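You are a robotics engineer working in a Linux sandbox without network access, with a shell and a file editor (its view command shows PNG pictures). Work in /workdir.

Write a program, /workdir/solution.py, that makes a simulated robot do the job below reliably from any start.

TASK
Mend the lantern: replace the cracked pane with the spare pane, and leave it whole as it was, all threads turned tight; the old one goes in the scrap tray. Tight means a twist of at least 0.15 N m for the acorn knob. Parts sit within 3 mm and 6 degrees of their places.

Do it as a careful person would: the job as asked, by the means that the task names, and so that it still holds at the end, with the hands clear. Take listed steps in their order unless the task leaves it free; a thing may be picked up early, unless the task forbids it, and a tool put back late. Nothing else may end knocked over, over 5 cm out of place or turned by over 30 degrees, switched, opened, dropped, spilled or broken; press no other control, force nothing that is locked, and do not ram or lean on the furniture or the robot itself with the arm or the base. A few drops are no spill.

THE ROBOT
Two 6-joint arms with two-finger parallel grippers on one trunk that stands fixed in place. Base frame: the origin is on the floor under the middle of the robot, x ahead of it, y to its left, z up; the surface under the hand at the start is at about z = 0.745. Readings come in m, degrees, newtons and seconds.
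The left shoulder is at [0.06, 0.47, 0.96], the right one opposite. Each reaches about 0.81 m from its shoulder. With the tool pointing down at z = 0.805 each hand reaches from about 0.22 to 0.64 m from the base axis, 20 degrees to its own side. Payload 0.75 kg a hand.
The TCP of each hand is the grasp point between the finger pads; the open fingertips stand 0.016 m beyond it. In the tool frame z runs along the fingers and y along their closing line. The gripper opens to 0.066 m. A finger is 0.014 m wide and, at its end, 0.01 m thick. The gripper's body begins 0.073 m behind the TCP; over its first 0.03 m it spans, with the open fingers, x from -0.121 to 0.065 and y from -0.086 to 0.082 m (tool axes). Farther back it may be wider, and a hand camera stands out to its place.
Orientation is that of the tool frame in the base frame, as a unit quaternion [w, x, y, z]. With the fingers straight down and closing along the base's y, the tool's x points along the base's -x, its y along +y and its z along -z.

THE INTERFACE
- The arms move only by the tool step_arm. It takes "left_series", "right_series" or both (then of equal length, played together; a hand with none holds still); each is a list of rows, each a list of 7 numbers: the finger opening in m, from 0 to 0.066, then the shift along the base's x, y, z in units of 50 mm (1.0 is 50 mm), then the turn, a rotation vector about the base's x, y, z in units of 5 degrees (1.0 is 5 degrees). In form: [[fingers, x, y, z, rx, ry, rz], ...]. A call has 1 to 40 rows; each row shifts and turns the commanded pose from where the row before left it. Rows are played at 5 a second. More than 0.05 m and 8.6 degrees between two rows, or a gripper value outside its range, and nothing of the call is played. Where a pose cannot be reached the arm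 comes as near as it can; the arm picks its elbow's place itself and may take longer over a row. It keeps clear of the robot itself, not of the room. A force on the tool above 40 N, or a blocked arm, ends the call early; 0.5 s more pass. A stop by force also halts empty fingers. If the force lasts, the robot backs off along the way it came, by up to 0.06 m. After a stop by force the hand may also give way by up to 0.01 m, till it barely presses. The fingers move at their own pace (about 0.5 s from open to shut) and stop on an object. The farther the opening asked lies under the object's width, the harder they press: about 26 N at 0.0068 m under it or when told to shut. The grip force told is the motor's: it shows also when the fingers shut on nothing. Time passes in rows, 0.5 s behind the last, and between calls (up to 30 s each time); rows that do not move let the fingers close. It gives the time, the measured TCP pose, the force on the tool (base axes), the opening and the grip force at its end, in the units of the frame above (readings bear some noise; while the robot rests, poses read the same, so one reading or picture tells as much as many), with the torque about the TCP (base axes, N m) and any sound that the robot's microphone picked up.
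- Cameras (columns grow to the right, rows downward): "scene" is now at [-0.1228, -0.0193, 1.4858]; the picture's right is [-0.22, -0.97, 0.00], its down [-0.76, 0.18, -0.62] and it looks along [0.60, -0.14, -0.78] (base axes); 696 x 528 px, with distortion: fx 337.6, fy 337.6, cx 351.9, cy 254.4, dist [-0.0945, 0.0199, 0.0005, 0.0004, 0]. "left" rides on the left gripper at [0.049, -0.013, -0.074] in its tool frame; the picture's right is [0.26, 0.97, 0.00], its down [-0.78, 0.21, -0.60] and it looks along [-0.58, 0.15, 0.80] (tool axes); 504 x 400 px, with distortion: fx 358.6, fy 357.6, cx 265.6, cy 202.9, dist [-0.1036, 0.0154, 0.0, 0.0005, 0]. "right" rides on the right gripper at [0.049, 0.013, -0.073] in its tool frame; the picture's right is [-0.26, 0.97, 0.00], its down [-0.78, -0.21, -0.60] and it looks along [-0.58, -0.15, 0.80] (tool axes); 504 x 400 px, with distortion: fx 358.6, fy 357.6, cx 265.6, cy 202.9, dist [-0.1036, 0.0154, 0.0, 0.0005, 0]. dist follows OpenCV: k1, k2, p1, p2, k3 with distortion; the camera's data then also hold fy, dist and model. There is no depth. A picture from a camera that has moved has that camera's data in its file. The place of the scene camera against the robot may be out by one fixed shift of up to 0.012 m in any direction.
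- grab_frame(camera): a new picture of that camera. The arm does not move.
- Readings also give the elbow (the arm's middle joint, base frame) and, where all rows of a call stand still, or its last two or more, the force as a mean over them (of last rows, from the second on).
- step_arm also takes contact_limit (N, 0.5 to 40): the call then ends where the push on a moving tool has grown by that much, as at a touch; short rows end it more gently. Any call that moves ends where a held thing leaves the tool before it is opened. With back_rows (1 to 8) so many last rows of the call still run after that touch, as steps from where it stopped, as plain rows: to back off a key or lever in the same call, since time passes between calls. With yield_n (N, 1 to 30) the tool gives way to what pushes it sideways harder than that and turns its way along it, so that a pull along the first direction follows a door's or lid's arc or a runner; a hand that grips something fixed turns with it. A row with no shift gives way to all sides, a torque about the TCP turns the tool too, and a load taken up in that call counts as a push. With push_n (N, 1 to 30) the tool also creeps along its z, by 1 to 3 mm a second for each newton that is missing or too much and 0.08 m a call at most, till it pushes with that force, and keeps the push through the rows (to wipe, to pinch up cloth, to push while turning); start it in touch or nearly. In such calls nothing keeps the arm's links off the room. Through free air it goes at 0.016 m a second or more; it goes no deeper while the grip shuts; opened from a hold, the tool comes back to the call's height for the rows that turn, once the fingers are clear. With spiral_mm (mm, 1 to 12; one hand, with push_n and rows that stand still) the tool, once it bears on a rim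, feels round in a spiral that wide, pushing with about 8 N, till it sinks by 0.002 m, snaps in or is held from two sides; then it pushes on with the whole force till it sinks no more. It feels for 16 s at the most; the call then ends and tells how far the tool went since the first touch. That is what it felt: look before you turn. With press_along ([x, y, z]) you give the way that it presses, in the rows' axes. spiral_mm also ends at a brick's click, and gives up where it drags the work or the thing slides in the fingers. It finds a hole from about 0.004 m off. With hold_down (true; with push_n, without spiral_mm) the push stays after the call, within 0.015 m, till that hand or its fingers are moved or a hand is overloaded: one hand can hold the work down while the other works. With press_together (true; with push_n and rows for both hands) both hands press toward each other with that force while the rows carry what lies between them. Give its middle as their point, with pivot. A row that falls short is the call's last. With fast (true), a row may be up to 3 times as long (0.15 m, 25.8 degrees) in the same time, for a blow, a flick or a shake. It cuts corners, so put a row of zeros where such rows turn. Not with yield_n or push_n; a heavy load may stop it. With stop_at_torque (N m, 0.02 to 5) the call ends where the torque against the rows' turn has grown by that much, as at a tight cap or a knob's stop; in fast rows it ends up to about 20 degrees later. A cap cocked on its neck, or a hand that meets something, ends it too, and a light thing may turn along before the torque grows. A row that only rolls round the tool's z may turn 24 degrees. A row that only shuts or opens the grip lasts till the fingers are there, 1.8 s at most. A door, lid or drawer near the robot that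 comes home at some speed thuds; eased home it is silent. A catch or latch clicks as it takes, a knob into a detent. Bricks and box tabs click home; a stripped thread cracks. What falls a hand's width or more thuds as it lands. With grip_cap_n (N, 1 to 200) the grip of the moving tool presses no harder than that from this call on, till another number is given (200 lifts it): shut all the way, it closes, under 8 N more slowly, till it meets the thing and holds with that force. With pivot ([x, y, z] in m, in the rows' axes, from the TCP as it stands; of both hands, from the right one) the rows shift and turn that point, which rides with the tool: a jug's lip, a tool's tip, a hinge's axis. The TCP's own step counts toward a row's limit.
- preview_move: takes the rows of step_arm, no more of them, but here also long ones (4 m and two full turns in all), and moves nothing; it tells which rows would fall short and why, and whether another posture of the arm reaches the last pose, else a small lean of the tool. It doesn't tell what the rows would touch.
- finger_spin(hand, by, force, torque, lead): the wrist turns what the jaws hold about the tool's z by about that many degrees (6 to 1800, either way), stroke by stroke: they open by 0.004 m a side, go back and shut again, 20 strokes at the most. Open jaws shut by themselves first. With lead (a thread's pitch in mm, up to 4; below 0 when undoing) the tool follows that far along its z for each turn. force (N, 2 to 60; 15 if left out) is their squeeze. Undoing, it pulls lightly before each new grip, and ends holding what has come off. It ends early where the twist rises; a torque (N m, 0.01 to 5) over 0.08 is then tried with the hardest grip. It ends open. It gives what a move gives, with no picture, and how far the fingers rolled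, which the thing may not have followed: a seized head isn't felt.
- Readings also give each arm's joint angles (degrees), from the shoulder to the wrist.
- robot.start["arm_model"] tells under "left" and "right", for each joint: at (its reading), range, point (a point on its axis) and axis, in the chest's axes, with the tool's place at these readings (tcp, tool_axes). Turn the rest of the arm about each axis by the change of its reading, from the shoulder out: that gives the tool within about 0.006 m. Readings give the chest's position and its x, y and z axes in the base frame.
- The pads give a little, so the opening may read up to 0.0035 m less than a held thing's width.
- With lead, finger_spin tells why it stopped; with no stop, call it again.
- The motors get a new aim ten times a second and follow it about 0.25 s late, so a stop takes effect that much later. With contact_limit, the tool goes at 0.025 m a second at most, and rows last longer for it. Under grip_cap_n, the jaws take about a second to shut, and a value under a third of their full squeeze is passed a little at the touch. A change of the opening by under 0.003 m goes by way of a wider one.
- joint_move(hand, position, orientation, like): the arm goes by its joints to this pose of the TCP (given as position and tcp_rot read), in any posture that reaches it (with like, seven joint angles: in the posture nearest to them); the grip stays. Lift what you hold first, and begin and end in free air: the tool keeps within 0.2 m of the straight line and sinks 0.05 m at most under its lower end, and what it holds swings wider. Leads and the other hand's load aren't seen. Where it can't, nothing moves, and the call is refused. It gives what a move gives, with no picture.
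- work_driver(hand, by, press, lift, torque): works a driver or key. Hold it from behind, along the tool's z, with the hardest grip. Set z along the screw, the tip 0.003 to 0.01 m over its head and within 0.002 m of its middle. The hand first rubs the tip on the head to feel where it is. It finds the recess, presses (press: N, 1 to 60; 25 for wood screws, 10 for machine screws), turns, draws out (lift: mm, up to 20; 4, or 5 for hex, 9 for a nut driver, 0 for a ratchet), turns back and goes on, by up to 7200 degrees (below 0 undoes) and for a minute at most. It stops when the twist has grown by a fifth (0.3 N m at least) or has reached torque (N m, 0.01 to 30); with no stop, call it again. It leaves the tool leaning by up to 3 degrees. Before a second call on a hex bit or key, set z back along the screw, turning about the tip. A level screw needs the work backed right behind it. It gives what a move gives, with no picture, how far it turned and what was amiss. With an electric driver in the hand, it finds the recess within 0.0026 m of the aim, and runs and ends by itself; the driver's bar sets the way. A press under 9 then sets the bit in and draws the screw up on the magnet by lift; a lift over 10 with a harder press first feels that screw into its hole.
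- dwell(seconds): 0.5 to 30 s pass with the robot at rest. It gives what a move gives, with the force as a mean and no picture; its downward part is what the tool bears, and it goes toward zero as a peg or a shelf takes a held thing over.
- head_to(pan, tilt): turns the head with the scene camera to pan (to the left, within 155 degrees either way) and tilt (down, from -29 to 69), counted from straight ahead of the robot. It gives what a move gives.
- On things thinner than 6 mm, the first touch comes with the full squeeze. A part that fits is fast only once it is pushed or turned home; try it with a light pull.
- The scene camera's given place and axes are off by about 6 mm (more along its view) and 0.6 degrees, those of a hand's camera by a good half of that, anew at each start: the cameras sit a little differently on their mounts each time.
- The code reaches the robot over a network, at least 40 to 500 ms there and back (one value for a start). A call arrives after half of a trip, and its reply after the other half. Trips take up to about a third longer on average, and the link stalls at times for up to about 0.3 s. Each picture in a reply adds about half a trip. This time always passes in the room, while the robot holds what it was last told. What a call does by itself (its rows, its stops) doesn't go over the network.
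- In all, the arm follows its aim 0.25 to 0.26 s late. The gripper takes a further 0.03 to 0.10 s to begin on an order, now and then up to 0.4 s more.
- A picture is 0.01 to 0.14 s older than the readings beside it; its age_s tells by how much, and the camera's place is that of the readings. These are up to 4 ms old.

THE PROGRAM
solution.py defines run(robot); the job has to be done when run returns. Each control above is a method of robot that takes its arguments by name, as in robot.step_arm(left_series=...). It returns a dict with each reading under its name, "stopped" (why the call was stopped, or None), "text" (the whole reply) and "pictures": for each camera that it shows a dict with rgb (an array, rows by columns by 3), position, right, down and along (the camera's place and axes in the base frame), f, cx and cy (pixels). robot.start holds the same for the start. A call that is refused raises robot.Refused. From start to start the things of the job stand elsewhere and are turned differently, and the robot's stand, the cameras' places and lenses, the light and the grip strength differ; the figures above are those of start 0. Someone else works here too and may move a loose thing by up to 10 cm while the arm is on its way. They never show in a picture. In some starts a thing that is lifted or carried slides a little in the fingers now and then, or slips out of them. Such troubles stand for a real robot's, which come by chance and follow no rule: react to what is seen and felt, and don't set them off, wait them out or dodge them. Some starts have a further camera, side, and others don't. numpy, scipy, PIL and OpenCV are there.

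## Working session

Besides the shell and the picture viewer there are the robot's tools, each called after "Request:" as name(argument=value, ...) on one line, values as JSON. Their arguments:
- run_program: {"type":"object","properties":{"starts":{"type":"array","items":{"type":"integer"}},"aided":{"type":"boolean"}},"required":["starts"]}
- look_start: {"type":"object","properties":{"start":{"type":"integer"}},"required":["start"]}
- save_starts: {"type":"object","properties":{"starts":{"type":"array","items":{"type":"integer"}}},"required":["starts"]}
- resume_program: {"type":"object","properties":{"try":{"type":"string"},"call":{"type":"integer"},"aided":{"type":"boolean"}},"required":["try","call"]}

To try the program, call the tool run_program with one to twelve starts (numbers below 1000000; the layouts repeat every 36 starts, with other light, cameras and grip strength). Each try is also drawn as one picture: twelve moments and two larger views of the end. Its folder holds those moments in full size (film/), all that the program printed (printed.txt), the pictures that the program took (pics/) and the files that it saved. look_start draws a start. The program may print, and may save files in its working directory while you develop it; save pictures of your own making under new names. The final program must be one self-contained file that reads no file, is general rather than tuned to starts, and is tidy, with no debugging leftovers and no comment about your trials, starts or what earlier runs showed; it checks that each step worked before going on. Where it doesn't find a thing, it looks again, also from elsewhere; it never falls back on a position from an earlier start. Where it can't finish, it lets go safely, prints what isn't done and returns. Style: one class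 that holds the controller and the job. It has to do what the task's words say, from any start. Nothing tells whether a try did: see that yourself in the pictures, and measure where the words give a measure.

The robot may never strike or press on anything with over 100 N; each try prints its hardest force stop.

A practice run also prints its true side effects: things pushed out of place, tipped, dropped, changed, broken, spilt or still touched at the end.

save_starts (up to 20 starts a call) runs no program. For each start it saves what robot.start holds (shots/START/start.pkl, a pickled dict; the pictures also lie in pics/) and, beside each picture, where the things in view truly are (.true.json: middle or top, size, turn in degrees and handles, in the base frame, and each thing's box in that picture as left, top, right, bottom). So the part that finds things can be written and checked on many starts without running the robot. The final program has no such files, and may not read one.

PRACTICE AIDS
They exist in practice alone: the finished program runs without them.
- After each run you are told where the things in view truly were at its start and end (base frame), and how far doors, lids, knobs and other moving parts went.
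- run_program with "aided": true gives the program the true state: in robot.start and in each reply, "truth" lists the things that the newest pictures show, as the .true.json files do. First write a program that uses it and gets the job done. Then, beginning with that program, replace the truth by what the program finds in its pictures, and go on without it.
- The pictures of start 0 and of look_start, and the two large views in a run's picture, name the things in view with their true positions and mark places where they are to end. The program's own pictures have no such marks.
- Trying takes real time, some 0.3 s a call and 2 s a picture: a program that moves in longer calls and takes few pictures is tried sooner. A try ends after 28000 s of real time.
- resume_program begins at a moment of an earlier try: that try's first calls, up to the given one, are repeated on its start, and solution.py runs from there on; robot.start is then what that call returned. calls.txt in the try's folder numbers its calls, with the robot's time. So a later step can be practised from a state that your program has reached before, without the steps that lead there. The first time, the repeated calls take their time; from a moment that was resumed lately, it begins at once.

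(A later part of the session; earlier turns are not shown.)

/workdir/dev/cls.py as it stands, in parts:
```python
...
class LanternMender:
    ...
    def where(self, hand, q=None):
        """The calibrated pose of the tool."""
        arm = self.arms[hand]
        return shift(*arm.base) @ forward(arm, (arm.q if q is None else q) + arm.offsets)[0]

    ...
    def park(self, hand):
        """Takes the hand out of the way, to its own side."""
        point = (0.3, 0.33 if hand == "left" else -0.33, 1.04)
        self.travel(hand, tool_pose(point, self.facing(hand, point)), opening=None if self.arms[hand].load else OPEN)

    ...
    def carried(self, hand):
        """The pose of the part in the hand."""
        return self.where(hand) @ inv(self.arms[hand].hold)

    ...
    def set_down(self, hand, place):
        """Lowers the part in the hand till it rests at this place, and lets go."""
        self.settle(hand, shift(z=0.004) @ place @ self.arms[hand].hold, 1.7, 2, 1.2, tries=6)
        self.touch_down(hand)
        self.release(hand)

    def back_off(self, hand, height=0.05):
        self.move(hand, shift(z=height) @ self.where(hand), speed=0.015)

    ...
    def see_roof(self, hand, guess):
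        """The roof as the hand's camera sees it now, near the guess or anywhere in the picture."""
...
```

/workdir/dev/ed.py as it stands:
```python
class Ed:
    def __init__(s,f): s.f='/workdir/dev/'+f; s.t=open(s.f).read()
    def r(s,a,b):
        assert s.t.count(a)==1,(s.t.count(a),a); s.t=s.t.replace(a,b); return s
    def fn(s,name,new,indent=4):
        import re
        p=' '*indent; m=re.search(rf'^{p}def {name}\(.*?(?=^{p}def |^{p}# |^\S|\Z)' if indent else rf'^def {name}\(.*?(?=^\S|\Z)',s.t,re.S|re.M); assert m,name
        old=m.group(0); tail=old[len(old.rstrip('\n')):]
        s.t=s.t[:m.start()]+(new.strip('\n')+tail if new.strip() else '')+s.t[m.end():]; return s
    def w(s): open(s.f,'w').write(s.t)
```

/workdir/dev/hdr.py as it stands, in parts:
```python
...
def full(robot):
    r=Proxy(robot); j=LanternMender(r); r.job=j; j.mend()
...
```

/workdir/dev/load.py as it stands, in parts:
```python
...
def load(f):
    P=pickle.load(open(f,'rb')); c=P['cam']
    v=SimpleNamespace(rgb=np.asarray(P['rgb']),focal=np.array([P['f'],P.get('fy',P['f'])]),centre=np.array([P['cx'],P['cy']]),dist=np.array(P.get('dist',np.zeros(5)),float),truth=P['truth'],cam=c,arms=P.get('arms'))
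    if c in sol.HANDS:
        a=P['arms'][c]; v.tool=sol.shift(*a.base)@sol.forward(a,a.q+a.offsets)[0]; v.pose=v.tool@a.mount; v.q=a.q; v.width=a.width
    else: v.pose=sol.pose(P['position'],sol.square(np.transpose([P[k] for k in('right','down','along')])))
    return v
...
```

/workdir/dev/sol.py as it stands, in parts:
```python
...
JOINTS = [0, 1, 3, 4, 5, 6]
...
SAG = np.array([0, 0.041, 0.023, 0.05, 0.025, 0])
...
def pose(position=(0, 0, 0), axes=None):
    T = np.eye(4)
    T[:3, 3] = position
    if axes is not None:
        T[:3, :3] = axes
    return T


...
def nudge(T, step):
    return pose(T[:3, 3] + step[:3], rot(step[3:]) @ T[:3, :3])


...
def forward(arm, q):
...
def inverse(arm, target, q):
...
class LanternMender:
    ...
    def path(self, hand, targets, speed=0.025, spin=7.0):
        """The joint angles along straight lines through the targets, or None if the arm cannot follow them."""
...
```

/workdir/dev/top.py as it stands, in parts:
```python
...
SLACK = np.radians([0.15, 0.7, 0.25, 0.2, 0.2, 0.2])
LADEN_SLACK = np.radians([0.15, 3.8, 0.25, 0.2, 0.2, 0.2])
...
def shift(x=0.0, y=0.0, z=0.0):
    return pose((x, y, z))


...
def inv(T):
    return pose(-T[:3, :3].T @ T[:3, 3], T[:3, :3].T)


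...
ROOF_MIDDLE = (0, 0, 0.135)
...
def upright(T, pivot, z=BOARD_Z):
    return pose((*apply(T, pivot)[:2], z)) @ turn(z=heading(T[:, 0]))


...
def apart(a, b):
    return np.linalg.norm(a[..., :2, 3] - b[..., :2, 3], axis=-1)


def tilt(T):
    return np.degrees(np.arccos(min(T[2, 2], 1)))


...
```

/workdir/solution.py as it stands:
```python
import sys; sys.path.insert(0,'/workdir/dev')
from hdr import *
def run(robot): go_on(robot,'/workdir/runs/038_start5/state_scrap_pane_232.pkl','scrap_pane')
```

```bash
cd /workdir/dev; cat > t35.py <<'E'
import sys; sys.path.insert(0,'/workdir/dev')
from load import *
from sol import *
import sol
d=sys.argv[1]; h=sys.argv[2]; a,b=int(sys.argv[3]),int(sys.argv[4]); state=sys.argv[5] if len(sys.argv)>5 else None
def told(r,h):
    w,x,y,z=r[h+'_tcp_rot']; return pose(r[h+'_position'],Rotation.from_quat([x,y,z,w]).as_matrix())
fs=sorted(glob.glob(f'/workdir/runs/{d}*/c*.pkl')); fs=[f for f in fs if 'calls' not in f and int(f.split('/')[-1][1:].split('_')[0])<=a]
P=pickle.load(open(fs[-1],'rb')); n0=int(fs[-1].split('/')[-1][1:].split('_')[0]); A=P['arms'][h]; cmd=forward(A,A.aim)[0]
f=open(glob.glob(f'/workdir/runs/{d}*')[0]+'/calls.pkl','rb')
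while True:
    try: n,name,k,r=pickle.load(f)
    except EOFError: break
    if n<=n0 or n>b: continue
    if name=='joint_move' and k['hand']==h:
        w,x,y,z=k['orientation']; cmd=pose(k['position'],Rotation.from_quat([x,y,z,w]).as_matrix())
    if name!='step_arm' or h+'_series' not in k: continue
    for row in k[h+'_series']: cmd=nudge(cmd,np.array(row[1:])*np.r_[[0.05]*3,[np.radians(5)]*3])
    q=inverse(A,told(r,h),np.radians(r[h+'_joint angles'])[JOINTS]); aim=inverse(A,cmd,q); T,J=forward(A,q)
    F=np.array(r[h+'_ft_force']);M=np.array(r[h+'_ft_torque'])
    if n>=a: print(n,len(k[h+'_series']),'q',np.degrees(q).round(1),'lag',np.degrees(aim-q-SAG*J[2]).round(1),'F',F.round(0),'tau',(-(J.T@np.r_[F,M])).round(1),'z',round(T[2,3]*1e3),'STOP' if r['stopped'] else '')
    if r['stopped']: cmd=T
E
python3 t35.py 039 left 625 680; python3 t35.py 038 left 45 60; for s in 3 4; do python3 t35.py 037_start$s left 45 62;  python3 t35.py 037_start$s right 45 62; done
```

```text
625 3 q [51.6 40.5 53.   0.8 85.7 15. ] lag [-0.   0.   1.  -0.4 -0.8 -1. ] F [  8. -10.   0.] tau [-0.1  0.3  2.7 -0.   2.4 -0. ] z 931 
626 2 q [51.5 40.4 53.2  0.9 85.7 14.9] lag [-0.   0.2  0.4 -0.5 -0.4 -0.9] F [ 3. -2. -3.] tau [ 0.3 -1.4 -0.   0.2  0.8  0. ] z 931 
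627 2 q [51.6 40.4 52.9  0.8 86.1 15.1] lag [-0.1  0.2  0.3 -0.4 -0.5 -1.1] F [ 1. -0. -3.] tau [ 0.2 -1.4 -0.5  0.1  0.3  0. ] z 933 
628 2 q [51.4 40.4 52.5  1.  86.1 14.9] lag [ 0.   0.3  0.6 -0.5 -0.8 -0.9] F [ 4. -6. -1.] tau [ 0.1 -0.3  1.2  0.1  1.3  0. ] z 935 
629 2 q [51.4 40.3 52.6  0.9 85.8 14.9] lag [ 0.1  0.3  0.5 -0.4 -0.5 -1. ] F [ 7. -8.  2.] tau [0.4 1.  2.5 0.  1.9 0. ] z 935 
630 3 q [51.3 41.  44.7  0.8 93.3 14.7] lag [ 0.1  1.3 -0.2 -0.4 -0.1 -1.4] F [ -8.  11. -10.] tau [ 0.1 -4.9 -5.1  0.  -2.5 -0. ] z 970 
631 8 q [50.6 41.2 47.3  1.2 92.4 -4.5] lag [-0.2 -6.2  3.2 -0.7 -2.3 -8.6] F [ -7.   9. -10.] tau [ 0.1 -5.2 -5.   0.  -2.1 -0. ] z 955 STOP
632 2 q [50.7 38.1 56.7  0.9 84.4 -4.2] lag [ 0.3 -3.3  1.  -0.3 -0.3  0.2] F [ 20. -24.  -3.] tau [ 0.4 -1.   6.  -0.1  6.1  0. ] z 934 
633 2 q [50.8 38.  56.9  0.8 84.6 -4. ] lag [ 0.2 -3.2  0.2 -0.1  0.3 -0. ] F [ 12. -14. -12.] tau [ 0.4 -5.9  0.5  0.1  3.8  0. ] z 935 
634 2 q [50.8 37.9 56.8  0.7 84.9 -3.9] lag [ 0.2 -3.1 -0.3 -0.   0.6 -0.1] F [ 13. -16. -13.] tau [ 0.1 -6.2  0.9 -0.   4.2  0. ] z 936 
635 2 q [50.8 37.8 55.9  0.7 85.6 -4. ] lag [ 0.2 -3.1  0.2 -0.1  0.3  0. ] F [ 12. -16. -11.] tau [-0.3 -5.5  1.1 -0.2  4.  -0. ] z 941 
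636 4 q [50.9 37.8 55.8  0.7 85.7 -3.9] lag [-0.   0.7  0.5 -0.  -0.1 -0.1] F [-1.  0. -7.] tau [-0.3 -3.8 -2.4 -0.1 -0.3 -0. ] z 943 
637 4 q [50.8 37.8 55.8  0.7 85.8 -3.9] lag [ 0.   0.8  0.5 -0.1 -0.   0. ] F [-3.  2. -8.] tau [-0.4 -4.2 -3.1 -0.2 -0.6 -0. ] z 942 
638 4 q [50.9 37.8 55.9  0.7 85.7 -4. ] lag [-0.   1.   0.6 -0.1  0.1  0.1] F [ 2. -2. -4.] tau [-0.1 -2.4 -0.9 -0.1  0.4  0. ] z 942 
639 4 q [50.9 37.8 56.1  0.6 85.5 -4. ] lag [-0.   1.   0.5 -0.1  0.2 -0. ] F [ 3. -3. -5.] tau [ 0.1 -2.8 -0.8 -0.   0.6 -0. ] z 940 
640 4 q [50.9 37.9 56.3  0.7 85.4 -4. ] lag [-0.   1.   0.5 -0.2  0.1 -0. ] F [ 1. -2. -4.] tau [-0.2 -2.3 -0.8 -0.1  0.5 -0. ] z 939 
641 4 q [50.9 37.8 56.7  0.6 85.1 -4. ] lag [-0.   1.1  0.3 -0.   0.3 -0. ] F [ 4. -3. -5.] tau [ 0.5 -2.6 -0.5  0.1  0.9 -0. ] z 937 
642 4 q [50.9 37.8 57.1  0.6 84.8 -4. ] lag [ 0.   1.   0.3 -0.1  0.3  0. ] F [ 3. -3. -5.] tau [-0.  -2.7 -0.7 -0.1  0.7  0. ] z 935 
643 4 q [50.8 37.8 57.4  0.6 84.7 -4. ] lag [ 0.   1.1  0.4 -0.1  0.2  0. ] F [ 5. -5.  3.] tau [0.5 1.8 2.5 0.  1.3 0. ] z 934 
644 4 q [50.8 37.7 57.2  0.6 84.7 -3.9] lag [ 0.   0.   0.2  0.  -0.1 -0.1] F [-1.  1. -8.] tau [-0.1 -4.5 -2.7 -0.  -0.1  0. ] z 935 
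645 3 q [50.8 37.2 57.1  0.7 84.7 -3.9] lag [ 0.   0.5  0.3 -0.   0.  -0.1] F [ 2. -1. -2.] tau [ 0.1 -1.3 -0.4  0.1  0.3  0. ] z 940 
649 5 q [50.8 37.  47.4  0.6 93.8 -4. ] lag [ 0.   1.1 -0.2  0.1  0.9 -0.1] F [ 0.  1. -3.] tau [ 0.2 -1.6 -0.9  0.   0.  -0. ] z 993 
650 15 q [ 31.6 -16.1 107.9   0.8  86.1   1.1] lag [-0.5  0.7  2.5  0.2 -0.9 -0.4] F [ 4. -3.  1.] tau [-0.2  0.1  1.6 -0.1  1.2 -0. ] z 1056 
652 9 q [49.2  5.7 77.9  0.9 95.9  7.3] lag [ 0.1  0.7 -0.4  0.2  0.2  0. ] F [-3.  4. -3.] tau [ 0.  -0.4 -1.6 -0.  -0.8  0. ] z 1086 
654 10 q [ 31.2 -15.1 109.1   1.   84.8   0.7] lag [-0.1 -0.4  0.6  0.  -0.3  0. ] F [ 5. -3.  3.] tau [ 0.1  0.1  1.9  0.1  1.  -0. ] z 1044 
655 11 q [58.4  2.3 83.5  0.7 93.8 49.5] lag [-0.1  0.9 -0.6  0.1  0.3  0. ] F [-2.  4. -4.] tau [ 0.2 -0.6 -1.8  0.  -0.8 -0. ] z 1080 
657 7 q [43.7 -1.9 87.3  1.  93.   8.6] lag [-0.1 -0.4  0.2  0.1  0.  -0.4] F [ 5. -5.  2.] tau [ 0.2 -0.1  1.9 -0.   1.4 -0. ] z 1086 
659 8 q [ 31.1 -15.5 110.    0.9  84.2   0.7] lag [-0.1 -0.3  0.2 -0.1 -0.  -0.2] F [ 4. -3.  1.] tau [-0.2 -0.1  1.5 -0.2  1.   0. ] z 1042 
665 15 q [50.8 36.3 50.9  0.7 92.   4.6] lag [ 0.   0.6  0.2  0.  -0.1 -0. ] F [0. 0. 2.] tau [ 0.1  1.   0.5  0.  -0.2 -0. ] z 982 
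667 2 q [50.8 36.3 56.5  0.8 86.8  4.9] lag [-0.2 -0.4 -0.3  0.2  0.2 -0. ] F [ 7. -8.  0.] tau [-0.1 -0.1  2.1  0.   2.  -0. ] z 952 
668 2 q [50.8 36.3 55.9  0.9 87.6  4.9] lag [-0.2 -0.4 -0.6  0.1  0.4  0. ] F [-0. -1. -4.] tau [-0.3 -1.7 -0.7 -0.1  0.3 -0.1] z 955 
669 2 q [50.7 36.2 55.6  0.9 87.9  4.9] lag [-0.2 -0.3 -0.8  0.2  0.6  0. ] F [-0. -0. -3.] tau [-0.3 -1.5 -0.8 -0.1  0.1  0. ] z 957 
671 2 q [50.6 36.3 58.8  1.  83.3  4.8] lag [-0.2 -0.2  0.8  0.  -0.5 -0.1] F [ 4. -4.  1.] tau [ 0.4  0.7  1.6  0.2  1.1 -0.1] z 940 
672 2 q [50.6 36.2 60.2  1.  82.3  4.7] lag [-0.2 -0.2  0.2 -0.   0.   0. ] F [ 5. -6.  1.] tau [-0.   0.7  2.1 -0.   1.5 -0. ] z 933 
673 2 q [50.5 36.3 60.   0.9 82.6  4.7] lag [-0.1 -0.3  0.4  0.1 -0.3  0. ] F [-2.  0.  0.] tau [-0.4  0.4  0.  -0.2 -0.1  0. ] z 934 
674 3 q [50.4 36.  56.4  1.  87.7  4.8] lag [-0.1 -3.2 -1.8 -0.   1.   0.1] F [ 10. -11. -12.] tau [ 0.1 -6.1 -0.3  0.1  3.1  0. ] z 956 
675 2 q [50.4 35.9 53.8  0.9 89.4  4.8] lag [ 0.1 -3.7 -1.5 -0.   0.5  0.1] F [ 11. -14. -11.] tau [ 0.1 -5.9  0.3 -0.   3.6 -0. ] z 970 
676 3 q [50.4 35.8 50.3  0.8 91.  -2.2] lag [-0.1  0.1 -1.4  0.   0.5 -0.1] F [-6.  7. -9.] tau [-0.  -4.6 -4.3  0.1 -1.7  0. ] z 990 
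678 4 q [50.4 38.5 55.5  1.1 85.4  3.2] lag [-0.3  0.7 -1.5  0.1  0.6  0.3] F [ 1. -1. -5.] tau [-0.1 -2.6 -1.2  0.   0.2  0. ] z 937 
679 4 q [50.4 38.6 56.   1.1 85.1  3.2] lag [ 0.   0.5 -0.1 -0.1  0.4 -0.1] F [ 5. -6.  4.] tau [-0.   2.2  2.7  0.1  1.5 -0. ] z 934 
680 4 q [50.4 38.6 56.   1.1 85.   3.2] lag [-0.   0.6  0.4 -0.1  0.   0. ] F [ 6. -7.  7.] tau [ 0.3  3.9  4.  -0.2  1.5 -0. ] z 934 
46 3 q [ 50.3  38.2  57.8   1.   83.  -12.3] lag [-0.2 -0.   0.1 -0.3  0.2  0. ] F [ 4. -6.  0.] tau [-0.3  0.3  1.6 -0.2  1.3 -0. ] z 928 
47 2 q [ 50.3  38.3  57.6   0.9  83.6 -12.3] lag [-0.2 -0.2 -0.5 -0.2  0.3  0. ] F [-0.  0. -2.] tau [-0.  -1.  -0.6  0.   0.1 -0. ] z 928 
48 2 q [ 50.3  38.1  56.7   1.   84.3 -12.4] lag [-0.1  0.1 -0.4 -0.3  0.2  0.1] F [-3.  3. -2.] tau [-0.3 -1.1 -1.5 -0.1 -0.8  0. ] z 935 
49 2 q [ 50.3  38.2  56.    1.   84.7 -12.3] lag [-0.1 -0.   0.2 -0.3 -0.3  0.1] F [-5.  5. -2.] tau [-0.4 -1.2 -2.2 -0.2 -1.4 -0. ] z 937 
50 2 q [ 50.5  38.3  56.    0.6  84.8 -12.3] lag [-0.3 -0.1  0.3  0.1 -0.4  0.1] F [-1.  2.  1.] tau [ 0.1  0.5 -0.1 -0.1 -0.3  0. ] z 937 
51 3 q [ 50.4  38.1  49.4   0.6  91.8 -12. ] lag [-0.3 -1.3 -0.1  0.1 -0.5 -0.2] F [ -3.   1. -10.] tau [-0.6 -5.3 -3.5 -0.3 -0.4  0. ] z 972 
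52 7 q [50.9 40.1 46.8  0.8 92.6 10.9] lag [ 0.2  0.2 -0.8  0.1  0.2  0.2] F [-8.  9. -9.] tau [-0.3 -4.7 -4.8 -0.  -2.2 -0. ] z 967 
54 3 q [51.4 40.2 51.7  0.8 87.4 11.2] lag [ 0.2 -1.1  0.2 -0.1 -0.6  0.2] F [ 6. -7. -5.] tau [ 0.1 -2.6  0.2 -0.1  1.6 -0.1] z 941 
55 4 q [51.4 40.3 52.3  0.8 87.2 11.2] lag [ 0.   0.5 -0.2 -0.1  0.2  0. ] F [-7.  8. -4.] tau [-0.  -2.3 -3.3 -0.1 -1.9  0.1] z 937 
56 4 q [51.4 40.3 52.3  0.8 87.2 11.1] lag [-0.   0.6  0.4 -0.1  0.   0.1] F [ 3. -1.  5.] tau [0.7 2.8 2.  0.1 0.4 0.1] z 937 
57 4 q [51.5 40.4 52.   0.7 87.7 11.2] lag [-0.  -0.1  0.2  0.1 -0.5 -0.1] F [-7.  7. -7.] tau [-0.4 -3.6 -3.8 -0.2 -1.7 -0. ] z 937 
58 3 q [51.4 40.4 52.1  0.9 87.6 11.2] lag [-0.  -0.   0.2 -0.1 -0.4 -0.1] F [-3.  4. -1.] tau [-0.1 -0.5 -1.3  0.1 -0.9  0. ] z 938 
59 5 q [51.4 40.9 41.4  0.9 97.5 11.1] lag [ 0.   0.9 -0.2 -0.1  0.   0.1] F [-6.  8. -2.] tau [ 0.3 -0.8 -2.2  0.1 -1.9  0. ] z 989 
47 16 q [44.6 40.8 43.7 -1.1 85.1 -1.1] lag [ 0.2  0.9 -0.1  0.1 -0.3 -0.1] F [-3.  3.  0.] tau [ 0.1 -0.  -0.8 -0.  -1.  -0. ] z 981 
49 2 q [45.1 40.8 49.7 -1.  79.3 -0.5] lag [ 0.1 -0.2 -0.4  0.   0.2 -0.1] F [ 8. -9.  2.] tau [-0.5  1.   2.8 -0.2  2.2 -0. ] z 948 
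50 2 q [45.1 40.8 49.3 -1.  80.  -0.5] lag [ 0.1 -0.2 -1.   0.1  0.5 -0.1] F [-1.  1. -3.] tau [-0.1 -1.4 -1.  -0.  -0.2  0. ] z 951 
51 2 q [45.1 40.8 48.5 -1.  80.8 -0.5] lag [ 0.1 -0.2 -0.9  0.1  0.5 -0. ] F [-1.  2. -3.] tau [ 0.3 -1.7 -1.4  0.1 -0.4  0. ] z 955 
53 2 q [45.1 40.8 53.2 -1.  75.3 -0.6] lag [ 0.1 -0.5 -0.1 -0.2  0.1  0.1] F [  8. -10.   1.] tau [-0.7  0.6  2.9 -0.3  2.4 -0. ] z 932 
54 2 q [45.1 40.8 53.2 -1.  75.3 -0.6] lag [ 0.1 -0.5  0.  -0.2  0.2  0.1] F [ 9. -8.  1.] tau [ 0.2  0.9  2.8  0.   2.2 -0. ] z 932 
55 2 q [45.1 40.7 53.3 -1.1 75.9 -0.5] lag [ 0.1 -0.6 -0.  -0.1 -0.2  0.1] F [-1.  1. -3.] tau [-0.  -1.8 -1.2 -0.1 -0.2  0. ] z 931 
56 2 q [45.1 40.6 53.1 -1.2 75.9 -0.4] lag [ 0.1 -0.4  0.2  0.1 -0.3 -0.1] F [-4.  2. -2.] tau [-0.5 -1.2 -1.4 -0.3 -0.7 -0. ] z 933 
57 2 q [45.2 40.7 52.9 -1.3 76.1 -0.4] lag [-0.  -0.5  0.3  0.2 -0.5 -0. ] F [-3.  3. -0.] tau [ 0.3  0.1 -0.7  0.1 -0.6 -0. ] z 933 
58 3 q [45.1 40.8 48.1 -1.2 81.3 -0.5] lag [-0.1 -0.7 -1.1  0.1  0.4  0.1] F [ -4.   4. -11.] tau [-0.1 -5.9 -4.4 -0.  -1.3 -0. ] z 957 
59 2 q [45.2 40.7 47.3 -1.2 82.1 -0.5] lag [-0.1 -0.7 -1.   0.1  0.3  0.1] F [-4.  4. -9.] tau [-0.2 -5.2 -4.  -0.1 -1.3 -0. ] z 962 
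60 8 q [51.9 32.5 66.7 -2.6 73.5  5.2] lag [ 1.  -4.5  0.6  0.2 -0.5  0.4] F [ 21. -23.  -6.] tau [ 0.9 -2.5  5.5  0.5  5.7  0. ] z 936 
62 2 q [52.  28.1 74.  -2.6 67.5  4.8] lag [ 0.3 -4.3  0.5  0.6 -0.3  0.2] F [ 18. -22.  -7.] tau [ 0.2 -3.4  4.6  0.4  4.9  0.1] z 938 
46 9 q [ 29.3 -14.7 109.3   0.9  86.1  -2.4] lag [ 0.2 -0.3  0.3  0.1 -0.1  0.2] F [5. 3. 2.] tau [-0.2 -0.1  1.8 -0.2  1.   0. ] z 1041 
46 3 q [46.9 40.6 50.2 -2.3 79.7  9.5] lag [ 0.2 -1.2  0.8 -0.  -0.6  0.1] F [  9. -10.   1.] tau [-0.   0.8  3.   0.   2.6 -0. ] z 948 
47 2 q [46.9 40.6 49.1 -2.2 80.9  9.4] lag [ 0.2 -1.3  0.7 -0.1 -0.5  0.1] F [ 1. -0. -4.] tau [ 0.2 -2.1 -1.   0.   0.2  0. ] z 954 
48 2 q [46.9 40.6 48.2 -2.3 81.7  9.4] lag [ 0.2 -1.3  1.  -0.1 -0.7  0.1] F [-1. -0. -3.] tau [-0.5 -1.8 -1.  -0.2  0.  -0. ] z 958 
50 2 q [46.9 39.1 55.3 -2.2 74.5  9.6] lag [ 0.2 -0.5 -0.  -0.2 -0.1  0.2] F [  8. -10.   0.] tau [-0.3  0.2  2.7 -0.1  2.3 -0. ] z 936 
51 2 q [47.  39.2 55.2 -2.3 74.4  9.7] lag [ 0.2 -0.4  0.3 -0.1 -0.5  0.1] F [ 4. -4. -0.] tau [ 0.3 -0.2  1.   0.1  1.  -0. ] z 936 
52 2 q [47.  39.1 55.2 -2.3 74.2  9.8] lag [ 0.1 -0.3  0.6 -0.1 -0.7  0. ] F [ 2. -1. -0.] tau [ 0.4 -0.2  0.3  0.1  0.3  0. ] z 937 
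53 2 q [47.  39.  55.8 -2.3 73.4  9.6] lag [ 0.1 -0.   0.2 -0.  -0.2  0.2] F [ 6. -6. -0.] tau [-0.  -0.   1.7 -0.   1.5 -0. ] z 935 
54 2 q [47.  39.1 55.6 -2.4 73.7  9.6] lag [ 0.1  0.1  0.1  0.1 -0.1  0.1] F [-2.  2. -1.] tau [-0.3 -0.4 -0.7 -0.2 -0.4 -0. ] z 935 
55 2 q [47.  39.1 55.6 -2.4 73.7  9.6] lag [ 0.1  0.2 -0.1  0.1  0.2  0.1] F [-1.  1. -2.] tau [ 0.1 -0.7 -0.7 -0.  -0.2  0. ] z 935 
56 2 q [47.1 39.2 55.1 -2.4 74.4  9.8] lag [-0.   0.3  0.1  0.2 -0.2 -0.2] F [-4.  6. -2.] tau [ 0.6 -0.8 -2.   0.3 -1.4  0. ] z 937 
57 2 q [47.1 39.1 55.1 -2.3 74.3  9.8] lag [ 0.   0.3  0.5  0.1 -0.6 -0.1] F [-3.  4.  0.] tau [ 0.2 -0.1 -1.1  0.1 -1.   0. ] z 937 
58 2 q [47.  39.  55.5 -2.2 73.9  9.6] lag [ 0.1  0.4  0.5  0.  -0.5  0.1] F [ 2. -2.  2.] tau [0.4 1.3 1.3 0.2 0.5 0. ] z 936 
59 2 q [47.1 39.1 55.6 -2.3 73.7  9.6] lag [ 0.   0.5  0.5  0.1 -0.4  0. ] F [ 3. -3.  2.] tau [-0.   1.1  1.4  0.   0.6  0. ] z 935 
60 2 q [47.1 39.1 55.6 -2.3 73.6  9.7] lag [-0.   0.7  0.4  0.2 -0.2 -0. ] F [ 1. -1.  2.] tau [-0.1  0.8  0.7  0.   0.2  0. ] z 935 
61 2 q [47.1 39.1 56.  -2.2 73.3  9.7] lag [-0.1  0.7 -0.1  0.2  0.2 -0.1] F [ 3. -2.  2.] tau [0.1 0.8 1.1 0.1 0.6 0. ] z 932 
62 2 q [47.  39.1 56.1 -2.1 73.2  9.6] lag [ 0.   0.8 -0.2  0.1  0.4 -0.1] F [-2.  3.  1.] tau [ 0.1  0.6 -0.4  0.2 -0.6  0. ] z 932 
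```

```bash
cd /workdir/dev; sed -i 's/(-(J.T@np.r_\[F,M\])).round(1)/(-(J.T@np.r_[F,M+np.cross(-0.2*T[:3,2],F)])).round(1)/' t35.py; ./tt 037_start3 50 72 frame; python3 t35.py 037_start3 left 57 72; ./tt 037_start4 50 85 frame;  python3 t35.py 037_start4 left 63 80; python3 t35.py 039 left 629 635;python3 t35.py 039 left 673 679; ./tt 039 625 685 frame
```

```text
50 step frame [470, 67, 838] y-117.0 t0
57 step frame [470, 67, 839] y-117.0 t0
58 step frame [468, 68, 862] y-117.0 t0
59 step frame [468, 68, 867] y-117.0 t0
60 step frame [398, 59, 841] y-116.0 t2
61 grab frame [398, 59, 841] y-117.0 t2
62 step frame [394, 61, 844] y-117.0 t5
63 step frame [393, 61, 844] y-117.0 t5
64 step frame [393, 61, 844] y-117.0 t4
66 step frame [393, 62, 844] y-117.0 t4
67 step frame [393, 64, 843] y-117.0 t4
69 step frame [392, 64, 843] y-117.0 t4
70 step frame [397, 60, 838] y-117.0 t0
57 2 q [45.2 40.7 52.9 -1.3 76.1 -0.4] lag [-0.  -0.5  0.3  0.2 -0.5 -0. ] F [-3.  3. -0.] tau [ 0.2  0.9  0.2 -0.   0.3 -0. ] z 933 
58 3 q [45.1 40.8 48.1 -1.2 81.3 -0.5] lag [-0.1 -0.7 -1.1  0.1  0.4  0.1] F [ -4.   4. -11.] tau [-0.1 -4.4 -2.9  0.1  0.2 -0. ] z 957 
59 2 q [45.2 40.7 47.3 -1.2 82.1 -0.5] lag [-0.1 -0.7 -1.   0.1  0.3  0.1] F [-4.  4. -9.] tau [-0.2 -3.7 -2.6  0.1  0.2 -0. ] z 962 
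60 8 q [51.9 32.5 66.7 -2.6 73.5  5.2] lag [ 1.  -4.5  0.6  0.2 -0.5  0.4] F [ 21. -23.  -6.] tau [ 1.1 -8.4 -0.4  0.1 -0.2  0. ] z 936 
62 2 q [52.  28.1 74.  -2.6 67.5  4.8] lag [ 0.3 -4.3  0.5  0.6 -0.3  0.2] F [ 18. -22.  -7.] tau [ 0.4 -8.6 -0.6  0.2 -0.3  0.1] z 938 
63 2 q [52.  27.9 74.2 -2.3 67.4  4.9] lag [ 0.1 -4.2  0.3  0.3 -0.2 -0. ] F [ 15. -20. -10.] tau [-0.1 -9.5 -1.7  0.2 -0.1  0.1] z 938 
64 2 q [52.  27.8 74.3 -2.2 67.3  4.8] lag [-0.1 -4.1  0.1  0.2 -0.1 -0.2] F [ 16. -22. -10.] tau [-0.3 -9.6 -1.2  0.1 -0.1  0. ] z 938 
65 2 q [51.8 27.8 74.4 -2.  67.3  4.7] lag [-0.2 -4.1  0.   0.1 -0.  -0.3] F [ 17. -22.  -9.] tau [-0.2 -9.6 -1.1  0.  -0.2 -0. ] z 938 
66 2 q [51.6 27.7 74.5 -1.7 67.2  4.5] lag [-0.2 -4.  -0.1 -0.3  0.  -0.3] F [ 17. -23.  -8.] tau [-0.5 -8.8 -0.6 -0.  -0.2 -0. ] z 938 
67 4 q [51.5 27.6 74.7 -1.6 67.4  4. ] lag [0.1 0.7 0.2 0.1 0.1 0.4] F [-1.  0.  0.] tau [-0.3  0.1 -0.1  0.1 -0.1  0. ] z 938 
68 4 q [51.5 27.6 74.7 -1.6 67.4  4. ] lag [0.  0.8 0.5 0.2 0.4 0. ] F [ 2. -4.  5.] tau [-0.3  1.8  1.8 -0.  -0.1 -0. ] z 938 
69 4 q [51.5 27.6 74.8 -1.6 67.4  4. ] lag [-0.  0. -0.  0.  0. -0.] F [ 1. -0. -4.] tau [ 0.2 -2.  -1.  -0.1  0.3 -0.1] z 938 
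70 3 q [51.5 27.6 74.8 -1.7 67.5  4.1] lag [-0.   0.  -0.   0.1 -0.1 -0. ] F [ 3. -4. -0.] tau [ 0.  -1.2 -0.1 -0.  -0.2 -0. ] z 938 
50 step frame [458, 58, 838] y-97.0 t0
63 step frame [456, 58, 863] y-98.0 t0
64 step frame [456, 58, 865] y-98.0 t1
65 step frame [401, 27, 839] y-126.0 t1
67 step frame [396, 25, 839] y-121.0 t0
68 step frame [390, 22, 839] y-121.0 t1
69 step frame [390, 22, 840] y-121.0 t1
70 step frame [392, 25, 840] y-121.0 t1
71 step frame [395, 24, 844] y-121.0 t0
72 step frame [392, 29, 840] y-121.0 t1
73 step frame [392, 29, 839] y-121.0 t1
74 step frame [392, 30, 839] y-122.0 t0
76 step frame [391, 30, 838] y-122.0 t0
63 3 q [47.  39.7 50.1 -2.1 79.9  9.6] lag [ 0.  -0.6  0.7  0.  -0.8 -0.3] F [-8.  9. -9.] tau [ 0.2 -2.2 -2.5  0.1  0.2  0. ] z 957 
64 2 q [47.  39.8 49.6 -2.  80.4  9.6] lag [ 0.  -0.7  0.5 -0.  -0.8 -0.3] F [ -7.   8. -10.] tau [ 0.1 -2.7 -2.6  0.1  0.2  0. ] z 959 
65 7 q [52.4 37.6 58.1  0.7 75.3 -8.5] lag [ 0.7 -3.4  0.2  0.5 -0.3  0.3] F [ 16. -19.  -6.] tau [ 0.5 -7.8 -1.3  0.2 -0.2  0.1] z 933 
67 2 q [53.1 37.3 58.7  0.3 74.9 -2.5] lag [ 1.  -3.6  0.3 -0.2 -0.6  0.7] F [ 16. -20.  -5.] tau [ 0.5 -7.3 -0.9  0.  -0.1  0. ] z 934 
68 2 q [53.8 37.4 58.5  0.2 75.2 -2.3] lag [ 0.3 -3.7  0.  -0.2 -0.5  0.5] F [  8. -12. -11.] tau [-0.2 -8.2 -2.7 -0.   0.2  0. ] z 934 
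69 2 q [53.7 37.3 58.6  0.2 75.3 -2.2] lag [-0.1 -3.6 -0.4 -0.2 -0.1 -0. ] F [ 13. -16. -10.] tau [ 0.6 -8.4 -2.1 -0.   0.1 -0. ] z 934 
70 2 q [53.5 37.3 58.5  0.1 75.5 -2.5] lag [-0.2 -3.6 -0.7 -0.  -0.2 -0.1] F [ 12. -16. -10.] tau [ 0.2 -9.  -2.5 -0.  -0.2 -0. ] z 934 
71 2 q [53.2 37.2 58.1  0.1 75.6 -2.7] lag [-0.2 -3.4 -0.6 -0.1 -0.3 -0.1] F [  9. -12. -12.] tau [ 0.1 -8.7 -3.  -0.   0.  -0. ] z 938 
72 4 q [53.3 37.3 58.6  0.  76.2 -2.7] lag [-0.   0.5 -0.1  0.1 -0.3 -0. ] F [-6.  7. -4.] tau [-0.2 -0.1 -1.   0.1  0.4  0. ] z 934 
73 4 q [53.2 37.2 58.9 -0.  76.1 -2.7] lag [0.  0.7 0.  0.1 0.3 0. ] F [ 2. -2.  7.] tau [ 0.3  3.5  2.5 -0.   0.2 -0. ] z 933 
74 4 q [53.3 37.2 58.9 -0.2 76.3 -2.5] lag [-0.1  0.6  0.4  0.2  0.  -0.1] F [-1.  1.  3.] tau [ 0.2  2.   1.1  0.   0.3 -0. ] z 933 
75 4 q [53.3 37.3 58.7 -0.2 76.6 -2.5] lag [-0.  -0.1  0.2  0.  -0.3 -0. ] F [-1.  0.  0.] tau [-0.3  0.2  0.  -0.   0.1 -0. ] z 933 
76 3 q [53.3 37.1 58.9 -0.2 76.4 -2.6] lag [ 0.   0.  -0.  -0.1 -0.1  0. ] F [-2.  3. -3.] tau [ 0.  -0.5 -0.8 -0.   0.2  0. ] z 933 
77 5 q [53.3 36.7 50.6 -0.3 85.2 -2.6] lag [ 0.  -0.3 -0.8  0.1  0.5  0.2] F [-1.  1. -4.] tau [-0.3 -1.3 -0.8 -0.1  0.2 -0. ] z 981 
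79 16 q [ 29.9 -15.8 110.   -0.7  84.5  -0.2] lag [-0.1 -0.2 -0.3 -0.2  0.6  0.2] F [ 4. -4.  0.] tau [-0.3 -1.3  0.3  0.   0.2  0. ] z 1043 
80 15 q [63.2 19.7 70.9 -6.9 80.9 40.1] lag [ 0.1  0.4  0.2 -0.5 -0.1  0.6] F [-4.  7. -3.] tau [-0.   0.8 -0.8 -0.1  0.2 -0. ] z 1023 
629 2 q [51.4 40.3 52.6  0.9 85.8 14.9] lag [ 0.1  0.3  0.5 -0.4 -0.5 -1. ] F [ 7. -8.  2.] tau [ 0.4 -1.1  0.5 -0.1 -0.2  0. ] z 935 
630 3 q [51.3 41.  44.7  0.8 93.3 14.7] lag [ 0.1  1.3 -0.2 -0.4 -0.1 -1.4] F [ -8.  11. -10.] tau [ 0.1 -2.2 -2.4 -0.1  0.2 -0. ] z 970 
631 8 q [50.6 41.2 47.3  1.2 92.4 -4.5] lag [-0.2 -6.2  3.2 -0.7 -2.3 -8.6] F [ -7.   9. -10.] tau [ 0.2 -2.8 -2.7 -0.1  0.2 -0. ] z 955 STOP
632 2 q [50.7 38.1 56.7  0.9 84.4 -4.2] lag [ 0.3 -3.3  1.  -0.3 -0.3  0.2] F [ 20. -24.  -3.] tau [ 0.3 -7.3 -0.3 -0.2 -0.2  0. ] z 934 
633 2 q [50.8 38.  56.9  0.8 84.6 -4. ] lag [ 0.2 -3.2  0.2 -0.1  0.3 -0. ] F [ 12. -14. -12.] tau [ 0.3 -9.5 -3.1 -0.1  0.2  0. ] z 935 
634 2 q [50.8 37.9 56.8  0.7 84.9 -3.9] lag [ 0.2 -3.1 -0.3 -0.   0.6 -0.1] F [ 13. -16. -13.] tau [  0.1 -10.2  -3.2  -0.1   0.2   0. ] z 936 
635 2 q [50.8 37.8 55.9  0.7 85.6 -4. ] lag [ 0.2 -3.1  0.2 -0.1  0.3  0. ] F [ 12. -16. -11.] tau [-0.3 -9.4 -2.8 -0.1  0.1 -0. ] z 941 
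673 2 q [50.5 36.3 60.   0.9 82.6  4.7] lag [-0.1 -0.3  0.4  0.1 -0.3  0. ] F [-2.  0.  0.] tau [-0.4  0.7  0.3 -0.   0.2  0. ] z 934 
674 3 q [50.4 36.  56.4  1.  87.7  4.8] lag [-0.1 -3.2 -1.8 -0.   1.   0.1] F [ 10. -11. -12.] tau [ 0.1 -9.  -3.2  0.   0.2  0. ] z 956 
675 2 q [50.4 35.9 53.8  0.9 89.4  4.8] lag [ 0.1 -3.7 -1.5 -0.   0.5  0.1] F [ 11. -14. -11.] tau [ 0.1 -9.4 -3.2 -0.1  0.1 -0. ] z 970 
676 3 q [50.4 35.8 50.3  0.8 91.  -2.2] lag [-0.1  0.1 -1.4  0.   0.5 -0.1] F [-6.  7. -9.] tau [ 0.  -2.8 -2.5  0.   0.1  0. ] z 990 
678 4 q [50.4 38.5 55.5  1.1 85.4  3.2] lag [-0.3  0.7 -1.5  0.1  0.6  0.3] F [ 1. -1. -5.] tau [-0.1 -2.9 -1.5  0.  -0.2  0. ] z 937 
679 4 q [50.4 38.6 56.   1.1 85.1  3.2] lag [ 0.   0.5 -0.1 -0.1  0.4 -0.1] F [ 5. -6.  4.] tau [-0.   0.7  1.3  0.1 -0.  -0. ] z 934 
625 step frame [398, 46, 838] y-118.0 t0
630 step frame [399, 45, 874] y-118.0 t0
631 step frame [397, 55, 859] y-137.0 t2
632 step frame [395, 59, 839] y-137.0 t1
633 step frame [394, 60, 840] y-137.0 t1
634 step frame [394, 60, 841] y-137.0 t1
635 step frame [395, 59, 846] y-137.0 t1
636 step frame [395, 59, 847] y-137.0 t1
638 step frame [395, 60, 846] y-137.0 t1
639 step frame [394, 60, 845] y-137.0 t1
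640 step frame [394, 60, 844] y-137.0 t1
641 step frame [394, 61, 842] y-137.0 t1
642 step frame [393, 62, 840] y-137.0 t1
643 step frame [393, 62, 839] y-137.0 t1
644 step frame [394, 61, 840] y-137.0 t1
645 step frame [394, 62, 838] y-137.0 t0
673 step frame [394, 63, 839] y-137.0 t0
674 step frame [391, 66, 860] y-142.0 t1
675 step frame [395, 64, 874] y-142.0 t0
676 step frame [401, 56, 894] y-149.0 t2
678 step frame [399, 57, 842] y-144.0 t0
679 step frame [399, 58, 838] y-144.0 t0
```

```bash
cd /workdir/dev; cat > e.py <<'E'
from ed import Ed
e=Ed('cls.py')
e.r('''        slack, aims, behind = arm.slack, [], LADEN_SLACK if arm.load == "lantern" else SLACK
''','''        slack, aims = arm.slack, []
''')
e.r('''            slack = np.clip(slack + (q - before) * behind / SLACK, -behind, SLACK) if q[1] < before[1] else np.clip(slack + q - before, -behind, SLACK)
''','''            slack = np.clip(slack + q - before, -SLACK, SLACK)
''')
e.r('''np.clip(path[-1] + slack - arm.q, -behind, SLACK)''','''np.clip(path[-1] + slack - arm.q, -SLACK, SLACK)''')
e.r('''        behind = np.maximum(SLACK, -arm.slack)
''','')
e.r('''[0, 0.5, 0, 0, 0, 0], -behind, SLACK)''','''[0, 0.5, 0, 0, 0, 0], -SLACK, SLACK)''')
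e.r('''np.clip(wanted + slack - arm.q, -behind, SLACK)''','''np.clip(wanted + slack - arm.q, -SLACK, SLACK)''')
e.r('''shift(z=0.035)

        def awkwardness''','''shift(z=0.012)

        def awkwardness''')
e.r('''"""Carries the lantern by its knob, just above the board."""''','''"""Moves the lantern by its knob, so low that the board can share its weight."""''')
e.r('''lift @ self.lantern @ arm.hold, 3.5, 5, 1.6, tries=3)''','''lift @ self.lantern @ arm.hold, 3.5, 4, 1.6, tries=2)''')
e.r('''        arm.hold = inv(self.see_roof(hand, self.carried(hand))) @ self.where(hand)
        self.set_down(hand, place)
        self.back_off(hand)
        seen = self.see_roof(hand, place)
        self.lantern = upright(seen, ROOF_MIDDLE)
        self.park(hand)
        if tilt(seen) > 4 or apart(self.lantern, place) > 0.015:''','''        self.stand_lantern(hand)
        self.back_off(hand)
        seen = self.see_roof(hand, self.lantern)
        self.lantern = upright(seen, ROOF_MIDDLE)
        self.park(hand)
        if tilt(seen) > 4 or apart(self.lantern, place) > 0.018:''')
e.r('''    def carry_lantern(self, place):''','''    def stand_lantern(self, hand):
        """Stands the held lantern upright where its foot is."""
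        seen = self.see_roof(hand, self.carried(hand))
        self.arms[hand].hold, self.lantern = inv(seen) @ self.where(hand), upright(seen, (0, 0, 0))
        self.set_down(hand, self.lantern, 0.001)

    def carry_lantern(self, place):''')
e.r('''    def set_down(self, hand, place):''','''    def set_down(self, hand, place, hover=0.004):''')
e.r('''shift(z=0.004) @ place @ self.arms[hand].hold, 1.7''','''shift(z=hover) @ place @ self.arms[hand].hold, 1.7''')
e.r('''                self.set_down(hand, upright(self.carried(hand), (0, 0, 0)))''','''                self.set_down(hand, upright(self.carried(hand), (0, 0, 0)), 0.001)''')
e.w()
e=Ed('top.py')
e.r('''LADEN_SLACK = np.radians([0.15, 3.8, 0.25, 0.2, 0.2, 0.2])
''','').w()
E
python3 e.py && ./mk; cp stub_full.py ../solution.py; cat ../solution.py; sed -n '/^#283/,/^#457/p' ../runs/039_start5/trace.txt | grep -c . ; python3 - <<'E'
import json,glob
for s in range(0,36):
    f=glob.glob(f'/workdir/shots/{s}/pics/*scene.true.json')
    if not f: continue
    t=json.load(open(f[0])); t=t if isinstance(t,list) else t.get('things',t)
    o=[]
    for x in t:
        if any(n in x['name'] for n in('lantern frame','spare','scrap')) and 'centre' in x: o.append(f"{x['name'].split()[0]} {[round(c*1e3) for c in x['centre'][:2]]} {x.get('yaw')}")
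    print(s,' '.join(o))
E
```

```text
import sys; sys.path.insert(0,'/workdir/dev')
import sol
from sol import *
from proxy import *
watch(sol,'search_solid fit_solids')
watch(LanternMender,'calibrate work_place parking_spots see_roof find_tray handiest')
op=LanternMender.play
def play(s,h,*a,**k):
    r=op(s,h,*a,**k); A=s.arms[h]; pickle.dump((s.robot.n,h,A.aim,A.q,A.slack,s.where(h)),s.robot.aims); s.robot.aims.flush(); return r
LanternMender.play=play
def run(robot):
    r=Proxy(robot); r.aims=open('aims.pkl','wb'); j=LanternMender(r); r.job=j
    for h in HANDS: j.sync(h)
    def st(n): r.tell('frame','knob','roof','cracked','spare'); print('  L',brief(j.lantern)); save(j,n)
    j.survey(); st('survey'); j.home=j.lantern
    j.carry_lantern(j.work_place()); st('carried')
    j.study_lantern([(0.24,30,10),(0.2,-20,20),(0.17,0,15)]); st('studied')
    j.remove_knob(); st('knob')
    j.remove_roof(); st('roof')
    j.pull_pane(); st('pulled')
    S=j.lantern@SLOT; j.settle('right',shift(z=0.1)@S@PANE_HOLD)
    for sw in(-50,-20,10,40,10,-20,-50):
        T=j.watch_point('left',apply(S,(0,0,0.035)),sw,30,[shift(z=0.1)@S@PANE_HOLD]); j.move('left',T); j.look('left')
    j.look('right'); st('watched')
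184
0 lantern [479, 105] -86.0 spare [553, -94] -87.0 scrap [434, -165] -87.0
1 lantern [412, 39] -89.0 spare [451, -131] -92.0 scrap [347, -134] -95.0
2 lantern [434, 81] -97.0 spare [440, -192] -94.0 scrap [346, -202] -91.0
3 lantern [470, 67] -117.0 spare [452, -102] -88.0 scrap [333, -172] -88.0
4 lantern [458, 58] -97.0 spare [494, -171] -94.0 scrap [368, -227] -94.0
5 lantern [400, 58] -143.0 spare [494, -122] -95.0 scrap [367, -175] -95.0
6 lantern [387, 32] -83.0 spare [501, -101] -87.0 scrap [383, -172] -87.0
7 lantern [430, 29] -56.0 spare [556, -107] -86.0 scrap [440, -181] -86.0
8 lantern [419, 20] -108.0 spare [491, -198] -88.0 scrap [372, -268] -88.0
9 lantern [411, 6] -120.0 spare [502, -144] -87.0 scrap [384, -216] -87.0
10 lantern [402, 143] -96.0 spare [452, -80] -90.0 scrap [330, -146] -90.0
11 lantern [357, 31] -51.0 spare [440, -167] -88.0 scrap [320, -236] -88.0
12 lantern [347, 11] -97.0 spare [446, -101] -93.0 scrap [321, -159] -93.0
13 lantern [431, 54] -84.0 spare [501, -158] -92.0 scrap [378, -219] -92.0
14 lantern [419, 78] -61.0 spare [492, -172] -90.0 scrap [374, -128] -170.0
15 lantern [434, 69] -115.0 spare [444, -120] -91.0 scrap [321, -183] -91.0
16 lantern [484, 137] -71.0 spare [504, -105] -90.0 scrap [382, -170] -90.0
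17 lantern [527, 117] -61.0 spare [506, -162] -86.0 scrap [389, -235] -86.0
18 lantern [445, 92] -115.0 spare [485, -168] -89.0 scrap [365, -236] -89.0
19 lantern [374, 109] -62.0 spare [444, -133] -90.0 scrap [347, -142] 80.0
20 lantern [428, 70] -79.0 spare [477, -131] -90.0 scrap [355, -195] -90.0
21 lantern [416, 96] -101.0 spare [450, -127] -93.0 scrap [325, -185] -93.0
22 lantern [358, 68] -68.0 spare [452, -97] -87.0 scrap [334, -169] -87.0
23 lantern [434, 129] -115.0 spare [439, -99] -90.0 scrap [317, -164] -90.0
24 lantern [384, 58] -103.0 spare [452, -109] -89.0 scrap [332, -176] -89.0
25 lantern [358, -122] -94.0 spare [448, -224] -92.0 scrap [324, -285] -92.0
26 lantern [452, 100] -133.0 spare [531, -120] -92.0 scrap [408, -181] -92.0
27 lantern [467, 61] -76.0 spare [501, -136] -90.0 scrap [379, -201] -90.0
28 lantern [429, 72] -99.0 spare [448, -137] -89.0 scrap [345, -153] -176.0
29 lantern [446, 74] -110.0 spare [445, -195] -89.0 scrap [349, -224] 94.0
30 lantern [526, 151] -56.0 spare [554, -105] -90.0 scrap [436, -75] -55.0
31 lantern [455, 79] -83.0 spare [493, -141] -95.0 scrap [366, -195] -95.0
32 lantern [435, 92] -133.0 spare [479, -133] -90.0 scrap [357, -197] -90.0
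33 lantern [507, 106] -106.0 spare [484, -160] -92.0 scrap [361, -112] 160.0
34 lantern [417, 99] -139.0 spare [498, -145] -93.0 scrap [373, -203] -93.0
35 lantern [360, -1] -46.0 spare [458, -182] -88.0 scrap [355, -201] 8.0
```

```bash
cd /workdir/dev; cat > stub_full.py <<'E'
import sys; sys.path.insert(0,'/workdir/dev')
from hdr import *
def run(robot): full(robot)
E
cp stub_full.py ../solution.py
```

```text
(no output)
```

Request:
run_program(starts=[30,35], aided=true)

```text
start 30: the program ran to its end; ended at 1027 s after 681 calls; force stops 0; side effects: none; picture: runs/040_start30/film.png
truly, at the start (base frame, m): lantern frame middle [0.526, 0.151, 0.838], turned -56.0 degrees; spare pane middle [0.554, -0.105, 0.8], turned -90.0 degrees; blue pane middle [0.504, 0.183, 0.814], turned -146.0 degrees; toadstool roof middle [0.526, 0.151, 0.887], turned -56.0 degrees; acorn knob middle [0.526, 0.151, 0.928], turned -56.0 degrees; cracked pane middle [0.493, 0.129, 0.814], turned -56.0 degrees; scrap tray top [0.436, -0.075, 0.758], turned -55.0 degrees; scrap tray middle [0.436, -0.075, 0.763], turned -55.0 degrees; lantern project board middle [0.517, 0.01, 0.756], turned -90.0 degrees; folded green t-shirt middle [0.507, 0.455, 0.776], turned -89.0 degrees; folded green t-shirt middle [0.517, 0.459, 0.755], turned -91.0 degrees
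truly, at the end (base frame, m): lantern frame middle [0.53, 0.15, 0.838], turned -55.0 degrees; spare pane middle [0.498, 0.127, 0.814], turned -55.0 degrees; blue pane middle [0.508, 0.182, 0.814], turned -145.0 degrees; toadstool roof middle [0.53, 0.149, 0.887], turned -54.0 degrees; acorn knob middle [0.53, 0.15, 0.928], turned 113.0 degrees; cracked pane middle [0.398, -0.092, 0.759], turned -126.0 degrees; scrap tray top [0.416, -0.102, 0.758], turned -37.0 degrees; folded green t-shirt middle [0.507, 0.455, 0.776], turned -89.0 degrees; folded green t-shirt middle [0.517, 0.459, 0.755], turned -91.0 degrees; purple t-shirt middle [0.531, -0.488, 0.783]; scrap tray middle [0.416, -0.102, 0.763], turned -37.0 degrees; laundry tray middle [0.527, -0.48, 0.772], turned -90.0 degrees

start 35: the program ran to its end; ended at 993 s after 580 calls; force stops 0; side effects: none; picture: runs/040_start35/film.png
truly, at the start (base frame, m): lantern frame middle [0.36, -0.001, 0.838], turned -46.0 degrees; spare pane middle [0.458, -0.182, 0.8], turned -88.0 degrees; yellow pane middle [0.387, -0.029, 0.814], turned 44.0 degrees; blue pane middle [0.333, 0.026, 0.814], turned -136.0 degrees; toadstool roof middle [0.36, -0.001, 0.887], turned -46.0 degrees; acorn knob middle [0.36, -0.001, 0.928], turned -46.0 degrees; scrap tray top [0.355, -0.201, 0.758], turned 8.0 degrees; scrap tray middle [0.355, -0.201, 0.763], turned 8.0 degrees; lantern project board middle [0.418, -0.068, 0.756], turned -88.0 degrees; folded green t-shirt middle [0.407, 0.355, 0.776], turned -89.0 degrees; folded green t-shirt middle [0.417, 0.36, 0.755], turned -91.0 degrees; lantern leaflet middle [0.741, -0.313, 0.878], turned -89.0 degrees
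truly, at the end (base frame, m): lantern frame middle [0.366, 0.001, 0.838], turned -44.0 degrees; spare pane middle [0.34, -0.028, 0.814], turned -44.0 degrees; blue pane middle [0.338, 0.027, 0.814], turned -134.0 degrees; toadstool roof middle [0.366, 0.002, 0.887], turned -43.0 degrees; acorn knob middle [0.366, 0.001, 0.928], turned -167.0 degrees; cracked pane middle [0.336, -0.21, 0.759], turned -157.0 degrees; scrap tray top [0.352, -0.202, 0.758], turned 8.0 degrees; folded green t-shirt middle [0.407, 0.355, 0.776], turned -89.0 degrees; scrap tray middle [0.352, -0.202, 0.763], turned 8.0 degrees; folded green t-shirt middle [0.417, 0.36, 0.755], turned -91.0 degrees; sign letter a middle [0.287, 0.547, 0.751], turned -70.0 degrees; half moon middle [0.372, 0.553, 0.751], turned -65.0 degrees; purple t-shirt middle [0.431, -0.588, 0.783]; laundry tray middle [0.427, -0.58, 0.772], turned -90.0 degrees; lantern project board middle [0.417, -0.068, 0.756], turned -88.0 degrees; sign letter i middle [0.462, 0.58, 0.751], turned -55.0 degrees
```

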